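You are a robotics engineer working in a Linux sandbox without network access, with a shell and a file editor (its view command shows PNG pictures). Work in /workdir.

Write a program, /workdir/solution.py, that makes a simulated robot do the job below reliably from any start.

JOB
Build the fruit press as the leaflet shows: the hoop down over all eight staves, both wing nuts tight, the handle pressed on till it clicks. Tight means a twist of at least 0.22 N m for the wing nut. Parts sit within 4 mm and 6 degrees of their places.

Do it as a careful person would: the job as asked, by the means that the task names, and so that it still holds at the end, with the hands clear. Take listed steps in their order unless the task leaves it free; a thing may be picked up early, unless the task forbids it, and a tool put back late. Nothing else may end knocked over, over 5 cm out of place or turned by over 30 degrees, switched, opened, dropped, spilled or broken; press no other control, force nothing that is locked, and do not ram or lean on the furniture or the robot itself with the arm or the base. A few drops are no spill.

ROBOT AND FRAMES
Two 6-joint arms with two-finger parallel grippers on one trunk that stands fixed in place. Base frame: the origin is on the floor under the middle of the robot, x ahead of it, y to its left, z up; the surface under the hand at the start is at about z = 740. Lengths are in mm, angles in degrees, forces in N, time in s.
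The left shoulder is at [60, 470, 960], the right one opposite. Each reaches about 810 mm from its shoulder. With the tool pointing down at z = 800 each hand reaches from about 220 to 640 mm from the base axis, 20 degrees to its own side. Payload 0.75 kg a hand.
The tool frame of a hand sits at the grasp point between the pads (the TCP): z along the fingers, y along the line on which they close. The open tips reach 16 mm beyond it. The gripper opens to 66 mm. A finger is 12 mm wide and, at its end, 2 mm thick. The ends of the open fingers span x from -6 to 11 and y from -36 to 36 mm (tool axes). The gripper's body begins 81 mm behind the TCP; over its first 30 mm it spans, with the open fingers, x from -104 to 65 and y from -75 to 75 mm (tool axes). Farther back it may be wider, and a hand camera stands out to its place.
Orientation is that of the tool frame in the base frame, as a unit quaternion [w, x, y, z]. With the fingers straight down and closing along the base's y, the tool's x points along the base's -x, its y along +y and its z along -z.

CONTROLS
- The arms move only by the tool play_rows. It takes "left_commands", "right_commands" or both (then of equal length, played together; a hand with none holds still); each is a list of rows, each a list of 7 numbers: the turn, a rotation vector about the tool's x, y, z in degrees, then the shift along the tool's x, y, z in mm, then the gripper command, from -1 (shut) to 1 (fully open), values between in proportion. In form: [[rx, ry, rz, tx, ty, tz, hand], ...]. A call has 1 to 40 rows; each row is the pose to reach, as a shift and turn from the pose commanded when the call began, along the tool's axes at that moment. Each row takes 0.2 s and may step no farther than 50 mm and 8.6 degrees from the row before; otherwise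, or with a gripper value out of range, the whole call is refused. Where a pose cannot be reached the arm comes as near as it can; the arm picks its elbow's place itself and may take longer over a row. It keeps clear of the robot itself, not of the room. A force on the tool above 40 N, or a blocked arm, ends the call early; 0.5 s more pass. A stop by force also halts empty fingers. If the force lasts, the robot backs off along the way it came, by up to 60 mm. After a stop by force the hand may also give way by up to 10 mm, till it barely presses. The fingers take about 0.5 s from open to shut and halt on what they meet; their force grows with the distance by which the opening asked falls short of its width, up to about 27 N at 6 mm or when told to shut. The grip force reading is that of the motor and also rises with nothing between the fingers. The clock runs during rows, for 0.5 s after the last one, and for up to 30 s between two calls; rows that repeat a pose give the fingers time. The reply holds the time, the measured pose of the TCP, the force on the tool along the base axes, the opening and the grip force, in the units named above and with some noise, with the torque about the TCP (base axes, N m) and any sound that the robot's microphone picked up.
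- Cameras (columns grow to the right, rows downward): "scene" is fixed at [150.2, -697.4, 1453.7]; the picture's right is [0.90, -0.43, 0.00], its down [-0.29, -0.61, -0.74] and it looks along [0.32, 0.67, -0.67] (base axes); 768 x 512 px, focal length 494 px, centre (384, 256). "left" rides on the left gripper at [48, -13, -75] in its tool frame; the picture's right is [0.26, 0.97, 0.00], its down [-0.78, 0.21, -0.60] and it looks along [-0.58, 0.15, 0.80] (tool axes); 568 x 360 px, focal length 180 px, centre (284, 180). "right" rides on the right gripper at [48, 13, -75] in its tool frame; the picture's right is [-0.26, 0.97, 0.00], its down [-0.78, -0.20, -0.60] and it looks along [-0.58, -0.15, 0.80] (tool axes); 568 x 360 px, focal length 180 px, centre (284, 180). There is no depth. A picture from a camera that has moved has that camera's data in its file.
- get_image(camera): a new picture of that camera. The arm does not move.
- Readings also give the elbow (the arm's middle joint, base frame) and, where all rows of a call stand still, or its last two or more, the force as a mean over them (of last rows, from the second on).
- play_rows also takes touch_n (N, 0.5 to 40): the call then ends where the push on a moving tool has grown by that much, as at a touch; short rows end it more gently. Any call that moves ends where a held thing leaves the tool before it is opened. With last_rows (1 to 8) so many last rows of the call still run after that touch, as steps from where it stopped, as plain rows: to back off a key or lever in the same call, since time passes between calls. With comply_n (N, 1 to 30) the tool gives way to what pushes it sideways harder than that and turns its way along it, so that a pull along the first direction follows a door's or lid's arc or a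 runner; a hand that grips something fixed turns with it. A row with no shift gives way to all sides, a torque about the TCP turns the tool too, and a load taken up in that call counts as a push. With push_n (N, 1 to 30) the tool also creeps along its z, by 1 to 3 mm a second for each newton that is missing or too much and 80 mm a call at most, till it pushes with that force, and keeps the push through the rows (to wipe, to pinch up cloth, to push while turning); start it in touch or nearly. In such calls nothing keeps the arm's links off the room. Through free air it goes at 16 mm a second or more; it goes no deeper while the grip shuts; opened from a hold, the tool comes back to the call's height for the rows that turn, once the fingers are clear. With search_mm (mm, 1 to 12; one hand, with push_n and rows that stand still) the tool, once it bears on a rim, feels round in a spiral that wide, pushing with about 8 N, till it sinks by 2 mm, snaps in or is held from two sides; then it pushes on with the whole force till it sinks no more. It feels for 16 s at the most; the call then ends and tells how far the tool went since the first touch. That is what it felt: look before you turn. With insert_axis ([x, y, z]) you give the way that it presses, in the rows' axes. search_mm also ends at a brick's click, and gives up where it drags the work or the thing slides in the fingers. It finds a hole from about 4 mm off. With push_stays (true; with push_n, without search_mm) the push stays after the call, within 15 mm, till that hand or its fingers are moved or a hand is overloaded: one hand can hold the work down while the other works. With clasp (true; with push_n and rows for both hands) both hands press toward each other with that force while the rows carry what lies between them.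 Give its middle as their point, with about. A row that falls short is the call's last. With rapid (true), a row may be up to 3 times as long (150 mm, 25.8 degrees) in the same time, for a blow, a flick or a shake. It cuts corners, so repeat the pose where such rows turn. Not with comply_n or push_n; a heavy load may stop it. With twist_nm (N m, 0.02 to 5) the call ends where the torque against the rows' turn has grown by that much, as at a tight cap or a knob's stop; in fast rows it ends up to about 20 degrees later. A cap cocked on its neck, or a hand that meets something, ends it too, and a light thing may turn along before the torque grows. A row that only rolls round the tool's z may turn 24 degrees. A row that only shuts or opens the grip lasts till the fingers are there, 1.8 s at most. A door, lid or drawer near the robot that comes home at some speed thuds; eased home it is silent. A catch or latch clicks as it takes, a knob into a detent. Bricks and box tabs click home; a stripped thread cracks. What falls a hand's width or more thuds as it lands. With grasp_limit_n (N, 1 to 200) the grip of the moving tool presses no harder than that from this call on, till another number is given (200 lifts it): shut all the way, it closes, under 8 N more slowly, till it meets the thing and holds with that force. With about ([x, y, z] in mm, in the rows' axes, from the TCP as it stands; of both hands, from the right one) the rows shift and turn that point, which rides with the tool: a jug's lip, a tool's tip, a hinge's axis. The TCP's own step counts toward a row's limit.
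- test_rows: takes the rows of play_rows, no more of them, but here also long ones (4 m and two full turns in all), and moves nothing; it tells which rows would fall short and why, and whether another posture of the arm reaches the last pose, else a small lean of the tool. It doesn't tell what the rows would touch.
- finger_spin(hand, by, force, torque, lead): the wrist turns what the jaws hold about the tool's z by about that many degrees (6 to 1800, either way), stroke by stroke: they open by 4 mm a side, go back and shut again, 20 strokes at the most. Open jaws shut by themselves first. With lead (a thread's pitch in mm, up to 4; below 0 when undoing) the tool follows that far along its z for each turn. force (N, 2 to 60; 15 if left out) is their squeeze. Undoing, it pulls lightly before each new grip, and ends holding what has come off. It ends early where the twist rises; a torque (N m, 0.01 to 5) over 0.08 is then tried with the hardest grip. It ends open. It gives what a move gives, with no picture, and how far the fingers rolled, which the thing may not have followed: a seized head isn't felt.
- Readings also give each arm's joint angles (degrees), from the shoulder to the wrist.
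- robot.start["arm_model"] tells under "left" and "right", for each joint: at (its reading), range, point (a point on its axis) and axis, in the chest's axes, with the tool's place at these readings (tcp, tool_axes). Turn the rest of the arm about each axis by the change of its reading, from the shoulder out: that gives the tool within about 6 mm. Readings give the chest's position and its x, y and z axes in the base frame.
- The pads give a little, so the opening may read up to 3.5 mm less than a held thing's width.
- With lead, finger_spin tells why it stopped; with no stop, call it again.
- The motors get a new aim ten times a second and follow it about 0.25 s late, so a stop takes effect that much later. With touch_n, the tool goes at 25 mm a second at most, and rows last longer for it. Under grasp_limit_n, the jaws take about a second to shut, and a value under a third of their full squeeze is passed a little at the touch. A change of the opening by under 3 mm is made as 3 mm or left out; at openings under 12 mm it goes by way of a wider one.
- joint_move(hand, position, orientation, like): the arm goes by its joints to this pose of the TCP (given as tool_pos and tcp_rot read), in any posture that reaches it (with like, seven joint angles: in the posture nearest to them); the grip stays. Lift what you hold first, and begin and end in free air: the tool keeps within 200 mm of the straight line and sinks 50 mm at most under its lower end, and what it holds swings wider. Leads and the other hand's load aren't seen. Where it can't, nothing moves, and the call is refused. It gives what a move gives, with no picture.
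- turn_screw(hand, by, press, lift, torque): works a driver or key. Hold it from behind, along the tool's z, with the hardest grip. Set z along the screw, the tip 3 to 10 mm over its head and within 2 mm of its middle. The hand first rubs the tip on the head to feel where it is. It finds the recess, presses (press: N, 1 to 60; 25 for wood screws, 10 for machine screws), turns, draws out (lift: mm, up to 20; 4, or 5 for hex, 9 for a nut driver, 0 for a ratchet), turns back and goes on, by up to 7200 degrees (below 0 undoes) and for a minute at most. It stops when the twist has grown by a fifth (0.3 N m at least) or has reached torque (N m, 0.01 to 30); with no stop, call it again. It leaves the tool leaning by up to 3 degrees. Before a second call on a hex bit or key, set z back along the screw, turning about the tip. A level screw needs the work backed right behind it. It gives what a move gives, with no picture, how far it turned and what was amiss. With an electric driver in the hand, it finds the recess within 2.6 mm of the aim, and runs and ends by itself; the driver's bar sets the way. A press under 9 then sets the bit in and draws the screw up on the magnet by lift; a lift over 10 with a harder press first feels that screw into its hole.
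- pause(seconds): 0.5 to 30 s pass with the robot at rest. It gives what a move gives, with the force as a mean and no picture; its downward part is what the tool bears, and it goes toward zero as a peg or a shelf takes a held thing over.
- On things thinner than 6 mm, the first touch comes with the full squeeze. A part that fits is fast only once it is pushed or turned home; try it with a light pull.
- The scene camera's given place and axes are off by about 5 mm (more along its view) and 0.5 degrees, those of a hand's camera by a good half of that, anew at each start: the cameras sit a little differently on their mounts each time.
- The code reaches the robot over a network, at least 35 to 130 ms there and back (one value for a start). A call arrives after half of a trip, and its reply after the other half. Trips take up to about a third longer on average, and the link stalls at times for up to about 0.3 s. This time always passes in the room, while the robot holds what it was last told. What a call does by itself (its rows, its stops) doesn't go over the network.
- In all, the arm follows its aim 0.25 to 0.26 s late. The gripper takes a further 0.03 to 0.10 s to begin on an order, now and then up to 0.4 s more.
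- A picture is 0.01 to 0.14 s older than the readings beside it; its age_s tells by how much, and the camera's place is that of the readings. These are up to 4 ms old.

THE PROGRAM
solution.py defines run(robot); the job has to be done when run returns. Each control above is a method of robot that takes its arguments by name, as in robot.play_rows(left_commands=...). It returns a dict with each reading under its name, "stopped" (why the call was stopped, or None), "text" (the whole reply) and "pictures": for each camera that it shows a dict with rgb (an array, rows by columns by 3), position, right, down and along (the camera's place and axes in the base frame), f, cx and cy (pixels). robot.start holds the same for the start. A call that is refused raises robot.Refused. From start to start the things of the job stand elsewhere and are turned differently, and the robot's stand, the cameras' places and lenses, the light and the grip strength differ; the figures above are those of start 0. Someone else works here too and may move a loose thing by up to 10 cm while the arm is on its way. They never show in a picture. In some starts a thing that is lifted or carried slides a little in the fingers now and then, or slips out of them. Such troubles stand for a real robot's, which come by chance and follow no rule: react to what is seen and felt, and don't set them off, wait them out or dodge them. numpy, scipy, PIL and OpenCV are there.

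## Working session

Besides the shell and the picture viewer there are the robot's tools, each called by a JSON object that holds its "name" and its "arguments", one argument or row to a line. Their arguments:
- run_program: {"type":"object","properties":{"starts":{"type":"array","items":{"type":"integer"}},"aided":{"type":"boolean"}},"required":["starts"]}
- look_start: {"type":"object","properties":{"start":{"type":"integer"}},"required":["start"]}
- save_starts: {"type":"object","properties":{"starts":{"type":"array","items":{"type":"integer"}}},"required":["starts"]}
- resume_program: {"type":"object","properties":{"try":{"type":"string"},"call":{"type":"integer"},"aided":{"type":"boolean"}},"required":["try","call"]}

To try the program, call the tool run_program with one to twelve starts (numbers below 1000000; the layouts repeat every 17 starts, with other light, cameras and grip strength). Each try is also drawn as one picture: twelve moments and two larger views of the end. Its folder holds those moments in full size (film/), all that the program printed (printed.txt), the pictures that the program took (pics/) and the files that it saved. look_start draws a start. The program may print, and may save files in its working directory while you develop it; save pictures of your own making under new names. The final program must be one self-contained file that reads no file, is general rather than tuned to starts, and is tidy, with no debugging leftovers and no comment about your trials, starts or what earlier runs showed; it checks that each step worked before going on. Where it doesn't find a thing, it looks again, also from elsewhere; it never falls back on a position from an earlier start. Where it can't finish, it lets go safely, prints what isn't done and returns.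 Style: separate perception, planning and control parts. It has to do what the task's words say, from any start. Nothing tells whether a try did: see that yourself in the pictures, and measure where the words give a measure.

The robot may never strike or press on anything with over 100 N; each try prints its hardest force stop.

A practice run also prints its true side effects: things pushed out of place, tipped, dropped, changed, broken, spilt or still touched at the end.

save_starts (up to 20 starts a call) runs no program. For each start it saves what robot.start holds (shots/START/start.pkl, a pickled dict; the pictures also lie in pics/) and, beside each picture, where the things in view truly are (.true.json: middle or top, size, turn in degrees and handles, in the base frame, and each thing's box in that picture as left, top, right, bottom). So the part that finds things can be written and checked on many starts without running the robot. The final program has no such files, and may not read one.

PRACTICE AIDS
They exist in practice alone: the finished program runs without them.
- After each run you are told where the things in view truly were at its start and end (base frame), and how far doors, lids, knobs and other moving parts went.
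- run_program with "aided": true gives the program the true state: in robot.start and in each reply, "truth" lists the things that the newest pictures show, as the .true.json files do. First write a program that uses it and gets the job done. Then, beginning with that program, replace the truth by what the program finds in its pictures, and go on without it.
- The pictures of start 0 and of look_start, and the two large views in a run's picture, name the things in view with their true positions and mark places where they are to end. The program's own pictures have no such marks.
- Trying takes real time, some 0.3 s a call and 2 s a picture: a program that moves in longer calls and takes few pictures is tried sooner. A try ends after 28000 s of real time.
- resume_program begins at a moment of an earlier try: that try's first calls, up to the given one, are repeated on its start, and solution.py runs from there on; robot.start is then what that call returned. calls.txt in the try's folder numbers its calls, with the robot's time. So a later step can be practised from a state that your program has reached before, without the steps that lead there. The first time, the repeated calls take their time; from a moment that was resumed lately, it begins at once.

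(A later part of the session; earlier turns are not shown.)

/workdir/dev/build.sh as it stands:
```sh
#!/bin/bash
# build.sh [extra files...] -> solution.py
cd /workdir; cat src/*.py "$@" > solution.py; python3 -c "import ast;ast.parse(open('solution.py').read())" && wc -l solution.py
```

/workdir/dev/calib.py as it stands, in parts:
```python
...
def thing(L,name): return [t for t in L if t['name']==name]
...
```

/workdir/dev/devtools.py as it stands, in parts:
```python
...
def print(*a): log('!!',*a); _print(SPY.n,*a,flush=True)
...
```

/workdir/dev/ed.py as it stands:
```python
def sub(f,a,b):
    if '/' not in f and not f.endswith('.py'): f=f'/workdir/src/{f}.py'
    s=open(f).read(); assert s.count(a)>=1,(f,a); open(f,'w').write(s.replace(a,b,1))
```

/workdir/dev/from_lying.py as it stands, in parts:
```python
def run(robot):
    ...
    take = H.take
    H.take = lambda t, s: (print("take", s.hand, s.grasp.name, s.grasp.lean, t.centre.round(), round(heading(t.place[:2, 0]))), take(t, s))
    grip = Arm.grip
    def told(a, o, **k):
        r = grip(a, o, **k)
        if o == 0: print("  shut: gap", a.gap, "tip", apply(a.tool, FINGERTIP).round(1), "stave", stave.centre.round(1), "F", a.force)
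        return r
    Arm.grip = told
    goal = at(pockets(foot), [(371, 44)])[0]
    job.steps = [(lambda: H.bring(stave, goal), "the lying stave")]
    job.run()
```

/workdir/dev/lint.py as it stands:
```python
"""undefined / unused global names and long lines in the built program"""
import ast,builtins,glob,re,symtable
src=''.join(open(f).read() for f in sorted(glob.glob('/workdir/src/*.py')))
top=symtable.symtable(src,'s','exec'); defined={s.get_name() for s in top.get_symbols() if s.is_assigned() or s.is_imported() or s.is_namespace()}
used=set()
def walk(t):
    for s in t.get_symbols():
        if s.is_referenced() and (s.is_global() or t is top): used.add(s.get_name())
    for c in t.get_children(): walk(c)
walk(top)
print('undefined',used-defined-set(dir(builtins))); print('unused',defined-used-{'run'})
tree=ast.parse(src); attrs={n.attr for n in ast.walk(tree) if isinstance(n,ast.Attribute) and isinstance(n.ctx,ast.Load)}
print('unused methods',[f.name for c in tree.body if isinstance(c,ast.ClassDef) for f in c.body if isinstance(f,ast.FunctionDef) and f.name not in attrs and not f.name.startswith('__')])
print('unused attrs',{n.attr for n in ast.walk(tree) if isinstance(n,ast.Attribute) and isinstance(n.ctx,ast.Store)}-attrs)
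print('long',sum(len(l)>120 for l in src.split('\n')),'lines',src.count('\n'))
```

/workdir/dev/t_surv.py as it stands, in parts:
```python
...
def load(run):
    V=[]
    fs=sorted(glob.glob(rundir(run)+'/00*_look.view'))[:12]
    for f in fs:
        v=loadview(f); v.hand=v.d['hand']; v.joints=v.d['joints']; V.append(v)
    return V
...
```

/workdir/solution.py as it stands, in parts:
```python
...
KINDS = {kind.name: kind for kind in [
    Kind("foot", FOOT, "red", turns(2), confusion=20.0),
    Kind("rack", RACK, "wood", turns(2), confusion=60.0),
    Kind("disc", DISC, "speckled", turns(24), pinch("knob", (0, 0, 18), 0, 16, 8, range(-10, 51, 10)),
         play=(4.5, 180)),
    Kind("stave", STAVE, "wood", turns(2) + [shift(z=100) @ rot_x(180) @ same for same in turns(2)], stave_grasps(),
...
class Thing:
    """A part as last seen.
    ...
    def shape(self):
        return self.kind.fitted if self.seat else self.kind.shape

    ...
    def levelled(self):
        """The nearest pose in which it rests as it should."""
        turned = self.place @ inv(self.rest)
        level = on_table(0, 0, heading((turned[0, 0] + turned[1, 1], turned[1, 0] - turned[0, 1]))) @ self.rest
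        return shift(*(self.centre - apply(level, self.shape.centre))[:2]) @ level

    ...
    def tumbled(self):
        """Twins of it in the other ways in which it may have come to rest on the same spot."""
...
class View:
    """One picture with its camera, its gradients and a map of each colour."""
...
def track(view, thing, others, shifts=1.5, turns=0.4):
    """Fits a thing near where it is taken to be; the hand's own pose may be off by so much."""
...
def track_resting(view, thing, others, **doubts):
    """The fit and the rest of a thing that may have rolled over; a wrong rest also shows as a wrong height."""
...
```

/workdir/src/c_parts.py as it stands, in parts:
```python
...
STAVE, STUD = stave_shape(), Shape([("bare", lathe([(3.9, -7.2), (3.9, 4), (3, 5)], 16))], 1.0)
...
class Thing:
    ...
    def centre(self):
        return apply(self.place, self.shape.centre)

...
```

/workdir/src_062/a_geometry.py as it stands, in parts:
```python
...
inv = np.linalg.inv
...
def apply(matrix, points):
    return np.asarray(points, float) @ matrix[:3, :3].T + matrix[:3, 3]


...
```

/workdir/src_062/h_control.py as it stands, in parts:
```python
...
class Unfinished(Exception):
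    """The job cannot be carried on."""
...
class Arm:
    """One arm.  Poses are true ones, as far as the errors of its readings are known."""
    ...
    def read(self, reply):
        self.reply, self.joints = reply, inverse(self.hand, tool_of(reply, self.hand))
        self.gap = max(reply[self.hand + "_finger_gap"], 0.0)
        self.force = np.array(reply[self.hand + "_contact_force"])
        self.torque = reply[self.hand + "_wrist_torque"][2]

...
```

{"name": "resume_program", "arguments": {
  "try": "061_start106",
  "call": 495,
  "aided": true
}}

```text
start 106: the program ran to its end; ended at 981 s after 173 calls; force stops 0; side effects: none; picture: runs/064_start106/film.png
truly, at the start (base frame, mm): press foot middle [495.0, -9.0, 845.0], turned -92.0 degrees; strainer disc middle [319.0, -209.0, 753.0], turned -127.0 degrees; stave middle [455.0, 297.0, 802.0], turned -92.0 degrees; stave middle [505.0, 295.0, 802.0], turned -92.0 degrees; stave middle [555.0, 294.0, 802.0], turned -92.0 degrees; stave middle [605.0, 292.0, 802.0], turned -92.0 degrees; stave middle [453.0, 227.0, 802.0], turned -92.0 degrees; stave middle [503.0, 225.0, 802.0], turned -92.0 degrees; stave middle [553.0, 224.0, 802.0], turned -92.0 degrees; stave middle [603.0, 222.0, 802.0], turned -92.0 degrees; hoop middle [348.0, -414.0, 749.0], turned -89.0 degrees; press head middle [558.0, -281.0, 800.0], turned 133.0 degrees; wing nut middle [423.0, 152.0, 749.0], turned 138.0 degrees; wing nut middle [368.0, 231.0, 749.0], turned 169.0 degrees; press handle middle [668.0, 113.0, 751.0], turned 172.0 degrees; stave rack middle [529.0, 260.0, 753.0], turned -92.0 degrees
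truly, at the end (base frame, mm): press foot middle [358.0, -11.0, 845.0], turned -91.0 degrees; strainer disc middle [370.0, -12.0, 803.0], turned 26.0 degrees; stave middle [454.0, 297.0, 802.0], turned -92.0 degrees; stave middle [504.0, 296.0, 802.0], turned -92.0 degrees; stave middle [554.0, 294.0, 802.0], turned -92.0 degrees; stave middle [427.0, -12.0, 840.0], turned -91.0 degrees; stave middle [452.0, 227.0, 802.0], turned -92.0 degrees; stave middle [502.0, 226.0, 802.0], turned -92.0 degrees; stave middle [374.0, 44.0, 840.0], turned 179.0 degrees; stave middle [370.0, -66.0, 840.0], turned 178.0 degrees; hoop middle [348.0, -414.0, 749.0], turned -89.0 degrees; press head middle [558.0, -281.0, 800.0], turned 133.0 degrees; wing nut middle [514.0, -414.0, 751.0], turned 58.0 degrees; wing nut middle [417.0, 418.0, 751.0], turned 115.0 degrees; press handle middle [668.0, 113.0, 751.0], turned 172.0 degrees
take left rough 0 [550. 446. 745.] 106
  shut: gap 32.9 tip [543.4 449.7 741.4] stave [543.3 449.7 742.1] F [ 1.3 -0.8 -0.2]
take left edges 60 [546. 450. 745.] 48
  shut: gap 0.0 tip [522.4 474.9 752.3] stave [547.6 452.6 756.8] F [ 0.7  0.5 -1.5]
Trying again: the fingers did not get the stave.
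take left edges 60 [547. 448. 745.] 47
  shut: gap 0.0 tip [523.7 475.6 753.5] stave [547.5 452.6 756.9] F [ 0.8 -0.1 -1.6]
Trying again: the fingers did not get the stave.
take left edges 60 [548. 448. 745.] 47
  shut: gap 32.9 tip [521.3 473.7 742.1] stave [546.1 448.9 743. ] F [ 0.1 -0.1  0.3]
The press is built.
```

```bash
cd /workdir; dev/build.sh
```

```text
2397 solution.py
```

```bash
cd /workdir; grep -n "    def observe" -A30 src/i_hands.py | cut -d- -f2-; grep -n "^def track(" -A34 src/e_track.py src/e_where.py | cut -d- -f3-; grep -n "^def spread" -A12 src/*.py | cut -d- -f3-; sed -n '/^def stave_shape/,/^def /p' src/c_parts.py | head -8; python3 - <<'EOF'
import pickle,glob,collections,numpy as np
D=collections.defaultdict(list)
for f in glob.glob('/workdir/runs/05[01]_start*/*_*.view'):
    k=f.rsplit('_',1)[1][:-5]
    if 'held' in f or k not in('nut','disc','hoop','handle','head'): continue
    d=pickle.load(open(f,'rb')); z=(d['place']@np.linalg.inv(d['rest']))[2,3]-740
    if d['prior'][2,3]<775: D[k].append(z)
for k,v in D.items(): print(k,len(v),np.percentile(v,[0,2,10,50,90,98,100]).round(1))
EOF
```

```text
32:    def observe(self, view, thing, arm, **doubts):
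        """Corrects a thing's place from a view, if that shows it; to bear out its place takes less than to move it."""
        others = nearby(thing, self.others(arm.load))
        fit, rest = track_resting(view, thing, others, **doubts)
        if not fit.shows(thing.kind.faint):
            wider = track_resting(view, thing, others, shifts=6.0, turns=1.0)
            fit, rest = wider if wider[0].shows(thing.kind.faint + 0.12) else (fit, rest)
        moved = norm(apply(fit.place, thing.shape.centre) - thing.centre) > 3 or thing.doubt > 2
        shown = fit.shows(thing.kind.faint if moved else 0.3)
        if shown:
            thing.rest = rest
            self.relocate(thing, fit.place, 1.5)
        return shown

    def park(self, arm):
        if norm(twist(inv(arm.tool) @ parked(arm.hand))) > 40:
            self.go(arm, parked(arm.hand))

    def travel(self, arm, target):
        self.park(self.arms[other(arm.hand)])
        self.go(arm, target)

    def go(self, arm, target):
        arm.regain()
        start, goal, cloud = inverse(arm.hand, arm.tool), inverse(arm.hand, target), cloud_of(self.others(arm.load))
        for widening in (0.12, 0.04, 0.0):
            route = plan_route(arm.hand, start, goal, arm.solid, cloud, widening)
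            if route:
                return arm.glide([arm.joints_for(forward(arm.hand, joints)) for joints in route])
        raise Trouble("there is no clear way")

src/e_track.py:24:def track(view, thing, others, shifts=1.5, turns=0.4):
    """Fits a thing near where it is taken to be; the hand's own pose may be off by so much."""
    prior = thing.levelled()
    centre = shift(*thing.centre)
    covariance = (spread(prior, shifts, turns, view.tool)
                  + spread(prior, (thing.doubt, thing.doubt, 0), (0, 0, 60 * thing.doubt / thing.shape.radius), centre))
    distance = norm(thing.centre - view.camera[:3, 3])
    reach = view.f * norm([thing.doubt / distance, shifts / distance, math.radians(turns)])
    starts = scattered(thing.place, covariance, 4)
    if reach > 4 and thing.colour in view.cues:
        starts.insert(0, slide_match(view, thing.shape, thing.place, int(3 * reach), thing.colour)[0])
    blurs = [blur for blur in (7.0, 4.5) if blur < 1.3 * reach] + [2.8, 1.6, 0.9]
    return best_fit(view, thing.shape, prior, covariance, others, starts, blurs, 0.62)


def track_resting(view, thing, others, **doubts):
    """The fit and the rest of a thing that may have rolled over; a wrong rest also shows as a wrong height."""
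    def merit(pair):
        fit, twin = pair
        height = (apply(fit.place, twin.shape.centre) - apply(twin.levelled(), twin.shape.centre))[2]
        return fit.support - 0.004 * height ** 2 + 0.05 * (twin is thing)

    fit, twin = max([(track(view, twin, others, **doubts), twin) for twin in (thing, *thing.tumbled())], key=merit)
    return fit, twin.rest


def track_held(view, thing, held, give, others, slacks):
    """Fits a thing in the fingers near a pose in the tool's frame; each slack lets it have slid farther."""
    prior, pads, best = view.tool @ held, view.tool @ shift(3, 0, 8), None
    pivoted = [pads @ rot_y(angle) @ inv(pads) @ prior for angle in (-15, 15, -30, 30)]
    for slack in slacks:
        covariance = slack ** 2 * spread(prior, give[:3], give[3:], pads)
        blurs = [blur for blur in (7.0, 4.5, 2.8) if blur < 5 * slack] + [1.6, 0.9]
        searches = [(scattered(prior, covariance, int(5 * slack)), blurs), *[(pivoted, blurs[-3:])] * (slack > 1)]
        fit = max((best_fit(view, thing.kind.fitted, prior, covariance, others, *search, 0.7) for search in searches),
src/d_view.py:189:def spread(place, shifts, turns, frame=None):
    """The covariance of a pose's twist, from errors along and about the axes of a frame."""
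    frame = pose(position=place[:3, 3]) if frame is None else frame
    local = inv(place) @ frame
    lever = np.radians(np.cross(local[:3, :3].T, -local[:3, 3]).T)
    mapping = np.block([[local[:3, :3], lever], [np.zeros((3, 3)), local[:3, :3]]])
    mapping = mapping * np.r_[np.broadcast_to(shifts, 3), np.broadcast_to(turns, 3)]
    return mapping @ mapping.T + 1e-6 * np.eye(6)


class Fit:
    """A shape's pose as fitted to the edges in one or more views, held by a prior.

def stave_shape():
    def section(inset, z):
        return [(x * (17.1 - inset), y * (5.1 - inset), z) for x, y in ((-1, -1), (1, -1), (1, 1), (-1, 1))]

    return Shape([("wood", loft(section(1.2, 0), section(0, 4), section(0, 96), section(1.2, 100)))], 2.0)


def head_shape():
nut 173 [-5.2 -2.  -1.   0.4  1.9  3.2  4. ]
hoop 24 [-3.1 -3.1 -2.5 -0.3  1.   1.1  1.2]
handle 41 [-3.  -3.  -2.3 -0.4  3.   4.   4. ]
disc 55 [-3.  -2.8 -0.6  0.8  1.9  2.3  2.5]
head 24 [-1.5 -1.4 -1.2  1.6  2.4  2.8  2.9]
```

```bash
cd /workdir; grep -n "def tumbled" -A14 src/c_parts.py | cut -d- -f2-; grep -n "^def best_fit" -A16 src/e_track.py | cut -d- -f2-; cd dev; python3 - <<'EOF'
s=open('from_lying.py').read()
s=s.replace('    goal = at(','''    import pickle
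    G = globals(); inner = G["track"]; count = [0]
    def dumped(view, thing, others, **k):
        f = inner(view, thing, others, **k)
        if thing.name == "stave" and not thing.seat:
            count[0] += 1
            print("   track", count[0], k, "from", thing.centre.round(1), "doubt", thing.doubt, "to", apply(f.place, STAVE.centre).round(1), round(f.support, 2))
            pickle.dump(dict(view=view.__dict__, place=thing.place, rest=thing.rest, doubt=thing.doubt, fit=f.place), open(f"t{count[0]}.pkl", "wb"))
        return f
    G["track"] = dumped
    shuts = [0]
    def once(a, o, **k):
        r = told(a, o, **k); shuts[0] += o == 0
        if shuts[0] == 2 and o == 0: raise Unfinished("enough")
        return r
    Arm.grip = once
    goal = at(''')
open('from_lying_dump.py','w').write(s)
EOF
cd ..; dev/build.sh dev/from_lying_dump.py
```

```text
283:    def tumbled(self):
        """Twins of it in the other ways in which it may have come to rest on the same spot."""
        for rest in () if self.seat else self.kind.rests:
            rest = max((rest @ same for same in self.kind.symmetry), key=lambda rest: rest[2, :3] @ self.rest[2, :3])
            if 10 < angle_between(rest[2, :3], self.rest[2, :3]) < 50:
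                twin = Thing(self.kind, self.place, rest, max(self.doubt, 3.0))
                twin.place = twin.levelled()
                yield twin
7:def best_fit(view, shape, prior, covariance, others, starts, blurs, enough):
    """Fits from one start after another, till a fit is good enough."""
    best = None
    for start in starts:
        fit = Fit([view], shape, prior, covariance, others, start, blurs)
        if best is None or fit.support > best.support:
            best = fit
        if best.support > enough:
            break
    return best


def scattered(place, covariance, count):
    steps = np.random.default_rng(0).multivariate_normal(np.zeros(6), covariance, count)
    return [place] + [place @ untwist(step) for step in steps]


2446 solution.py
```

{"name": "resume_program", "arguments": {
  "try": "061_start106",
  "call": 495,
  "aided": true
}}

```text
start 106: the program ran to its end; ended at 866 s after 79 calls; force stops 0; side effects: none; picture: runs/065_start106/film.png
truly, at the start (base frame, mm): press foot middle [495.0, -9.0, 845.0], turned -92.0 degrees; strainer disc middle [319.0, -209.0, 753.0], turned -127.0 degrees; stave middle [455.0, 297.0, 802.0], turned -92.0 degrees; stave middle [505.0, 295.0, 802.0], turned -92.0 degrees; stave middle [555.0, 294.0, 802.0], turned -92.0 degrees; stave middle [605.0, 292.0, 802.0], turned -92.0 degrees; stave middle [453.0, 227.0, 802.0], turned -92.0 degrees; stave middle [503.0, 225.0, 802.0], turned -92.0 degrees; stave middle [553.0, 224.0, 802.0], turned -92.0 degrees; stave middle [603.0, 222.0, 802.0], turned -92.0 degrees; hoop middle [348.0, -414.0, 749.0], turned -89.0 degrees; press head middle [558.0, -281.0, 800.0], turned 133.0 degrees; wing nut middle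 [423.0, 152.0, 749.0], turned 138.0 degrees; wing nut middle [368.0, 231.0, 749.0], turned 169.0 degrees; press handle middle [668.0, 113.0, 751.0], turned 172.0 degrees; stave rack middle [529.0, 260.0, 753.0], turned -92.0 degrees
truly, at the end (base frame, mm): press foot middle [358.0, -11.0, 845.0], turned -91.0 degrees; strainer disc middle [370.0, -12.0, 803.0], turned 26.0 degrees; stave middle [454.0, 297.0, 802.0], turned -92.0 degrees; stave middle [504.0, 296.0, 802.0], turned -92.0 degrees; stave middle [554.0, 294.0, 802.0], turned -92.0 degrees; stave middle [427.0, -12.0, 840.0], turned -91.0 degrees; stave middle [452.0, 227.0, 802.0], turned -92.0 degrees; stave middle [502.0, 226.0, 802.0], turned -92.0 degrees; stave middle [553.0, 446.0, 745.0], turned 47.0 degrees; stave middle [370.0, -66.0, 840.0], turned 178.0 degrees; hoop middle [348.0, -414.0, 749.0], turned -89.0 degrees; press head middle [558.0, -281.0, 800.0], turned 133.0 degrees; wing nut middle [514.0, -414.0, 751.0], turned 58.0 degrees; wing nut middle [417.0, 418.0, 751.0], turned 115.0 degrees; press handle middle [668.0, 113.0, 751.0], turned 172.0 degrees
take left rough 0 [550. 446. 745.] 106
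   track 1 {} from [550.  446.  745.1] doubt 8.0 to [544.  449.3 742.3] 0.86
   track 2 {} from [544.  449.3 742.3] doubt 1.5 to [543.5 449.4 742.1] 0.86
  shut: gap 32.9 tip [541.4 449.  741.9] stave [543.5 449.4 742.1] F [-2.5  0.4  1.3]
   track 3 {'shifts': 2.5, 'turns': 2.0} from [545.  450.  745.1] doubt 4.0 to [546.5 450.  743.1] 0.79
take left edges 60 [546. 450. 745.] 47
   track 4 {} from [546.5 450.  745.1] doubt 2.0 to [547.4 452.9 757.4] 0.78
   track 5 {} from [547.4 452.9 757.4] doubt 1.5 to [548.1 452.7 757. ] 0.76
  shut: gap 0.0 tip [523.2 475.4 752.8] stave [548.1 452.7 757. ] F [ 1.2 -0.8 -1. ]
Stopped, because enough. Not done: the lying stave.
```

```bash
cd /workdir; dev/build.sh
```

```text
2397 solution.py
```

```bash
cd /workdir/dev; cat > e_tmp.py <<'EOF'
from ed import sub
sub('e_track','''    """The fit and the rest of a thing that may have rolled over; a wrong rest also shows as a wrong height."""
    def merit(pair):
        fit, twin = pair
        height = (apply(fit.place, twin.shape.centre) - apply(twin.levelled(), twin.shape.centre))[2]
        return fit.support - 0.004 * height ** 2 + 0.05 * (twin is thing)

    fit, twin = max([(track(view, twin, others, **doubts), twin) for twin in (thing, *thing.tumbled())], key=merit)
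    return fit, twin.rest
''','''    """The fit and the rest of a thing that may have rolled over; a wrong rest also shows as a wrong height.

    Where a loose thing seems to float over the table or to be sunk in it, a fit that is held to the table is tried too.
    """
    def height(fit, twin):
        return (apply(fit.place, twin.shape.centre) - apply(twin.levelled(), twin.shape.centre))[2]

    def merit(pair):
        return pair[0].support - 0.004 * height(*pair) ** 2 + 0.05 * (pair[1] is thing)

    fit, twin = max([(track(view, twin, others, **doubts), twin) for twin in (thing, *thing.tumbled())], key=merit)
    if not thing.seat and abs(height(fit, twin)) > 7:
        grounded = Thing(twin.kind, twin.levelled(), twin.rest, max(twin.doubt, 4.0))
        fit, twin = max((fit, twin), (track(view, grounded, others, shifts=0.1, turns=0.05), twin), key=merit)
    return fit, twin.rest
''')
EOF
python3 e_tmp.py; ./build.sh; python3 lint.py | tail -n 1; cat > t_ground.py <<'EOF'
import pickle
exec(open('/workdir/solution.py').read())
for k in (3,4,5):
    d=pickle.load(open(f'/workdir/runs/065_start106/t{k}.pkl','rb')); v=View.__new__(View); v.__dict__.update(d['view'])
    t=Thing(KINDS['stave'],d['place'],d['rest'],d['doubt'])
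    a=track(v,t,[]); f,_=track_resting(v,t,[])
    print(k,'free',apply(a.place,STAVE.centre).round(1),round(a.support,2),'now',apply(f.place,STAVE.centre).round(1),round(f.support,2))
EOF
python3 t_ground.py; cd ..; dev/build.sh dev/from_lying.py
```

```text
2404 solution.py
long 0 lines 2404
3 free [546.5 450.  742.9] 0.79 now [546.5 450.  742.9] 0.79
4 free [547.4 452.9 757.4] 0.78 now [546.5 449.8 745.1] 0.72
5 free [548.1 452.7 757. ] 0.76 now [546.6 449.6 745. ] 0.68
2437 solution.py
```

{"name": "resume_program", "arguments": {
  "try": "061_start106",
  "call": 495,
  "aided": true
}}

```text
start 106: the program ran to its end; ended at 896 s after 105 calls; force stops 0; side effects: none; picture: runs/066_start106/film.png
truly, at the start (base frame, mm): press foot middle [495.0, -9.0, 845.0], turned -92.0 degrees; strainer disc middle [319.0, -209.0, 753.0], turned -127.0 degrees; stave middle [455.0, 297.0, 802.0], turned -92.0 degrees; stave middle [505.0, 295.0, 802.0], turned -92.0 degrees; stave middle [555.0, 294.0, 802.0], turned -92.0 degrees; stave middle [605.0, 292.0, 802.0], turned -92.0 degrees; stave middle [453.0, 227.0, 802.0], turned -92.0 degrees; stave middle [503.0, 225.0, 802.0], turned -92.0 degrees; stave middle [553.0, 224.0, 802.0], turned -92.0 degrees; stave middle [603.0, 222.0, 802.0], turned -92.0 degrees; hoop middle [348.0, -414.0, 749.0], turned -89.0 degrees; press head middle [558.0, -281.0, 800.0], turned 133.0 degrees; wing nut middle [423.0, 152.0, 749.0], turned 138.0 degrees; wing nut middle [368.0, 231.0, 749.0], turned 169.0 degrees; press handle middle [668.0, 113.0, 751.0], turned 172.0 degrees; stave rack middle [529.0, 260.0, 753.0], turned -92.0 degrees
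truly, at the end (base frame, mm): press foot middle [358.0, -11.0, 845.0], turned -91.0 degrees; strainer disc middle [370.0, -12.0, 803.0], turned 26.0 degrees; stave middle [454.0, 297.0, 802.0], turned -92.0 degrees; stave middle [504.0, 296.0, 802.0], turned -92.0 degrees; stave middle [554.0, 294.0, 802.0], turned -92.0 degrees; stave middle [427.0, -12.0, 840.0], turned -91.0 degrees; stave middle [452.0, 227.0, 802.0], turned -92.0 degrees; stave middle [502.0, 226.0, 802.0], turned -92.0 degrees; stave middle [374.0, 44.0, 840.0], turned 178.0 degrees; stave middle [370.0, -66.0, 840.0], turned 178.0 degrees; hoop middle [348.0, -414.0, 749.0], turned -89.0 degrees; press head middle [558.0, -281.0, 800.0], turned 133.0 degrees; wing nut middle [514.0, -414.0, 751.0], turned 58.0 degrees; wing nut middle [417.0, 418.0, 751.0], turned 115.0 degrees; press handle middle [668.0, 113.0, 751.0], turned 172.0 degrees
take left rough 0 [550. 446. 745.] 106
  shut: gap 32.9 tip [543.4 450.  741.8] stave [543.3 449.6 742.6] F [ 3.2 -0.6 -0.7]
take left edges 60 [547. 450. 745.] 47
  shut: gap 32.9 tip [523.2 472.4 741.8] stave [546.3 448.5 743.2] F [0.3 0.8 0.2]
The press is built.
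```

```bash
cd /workdir; dev/build.sh
```

```text
2404 solution.py
```

```bash
cd /workdir; dev/build.sh; cd dev; python3 lint.py; cd ..; cp -r src src_067; cp solution.py final_067.py; grep -c "print(" solution.py; tail -n 3 solution.py
```

```text
2404 solution.py
undefined set()
unused set()
unused methods []
unused attrs set()
long 0 lines 2404
6

def run(robot):
    Job(robot).run()
```

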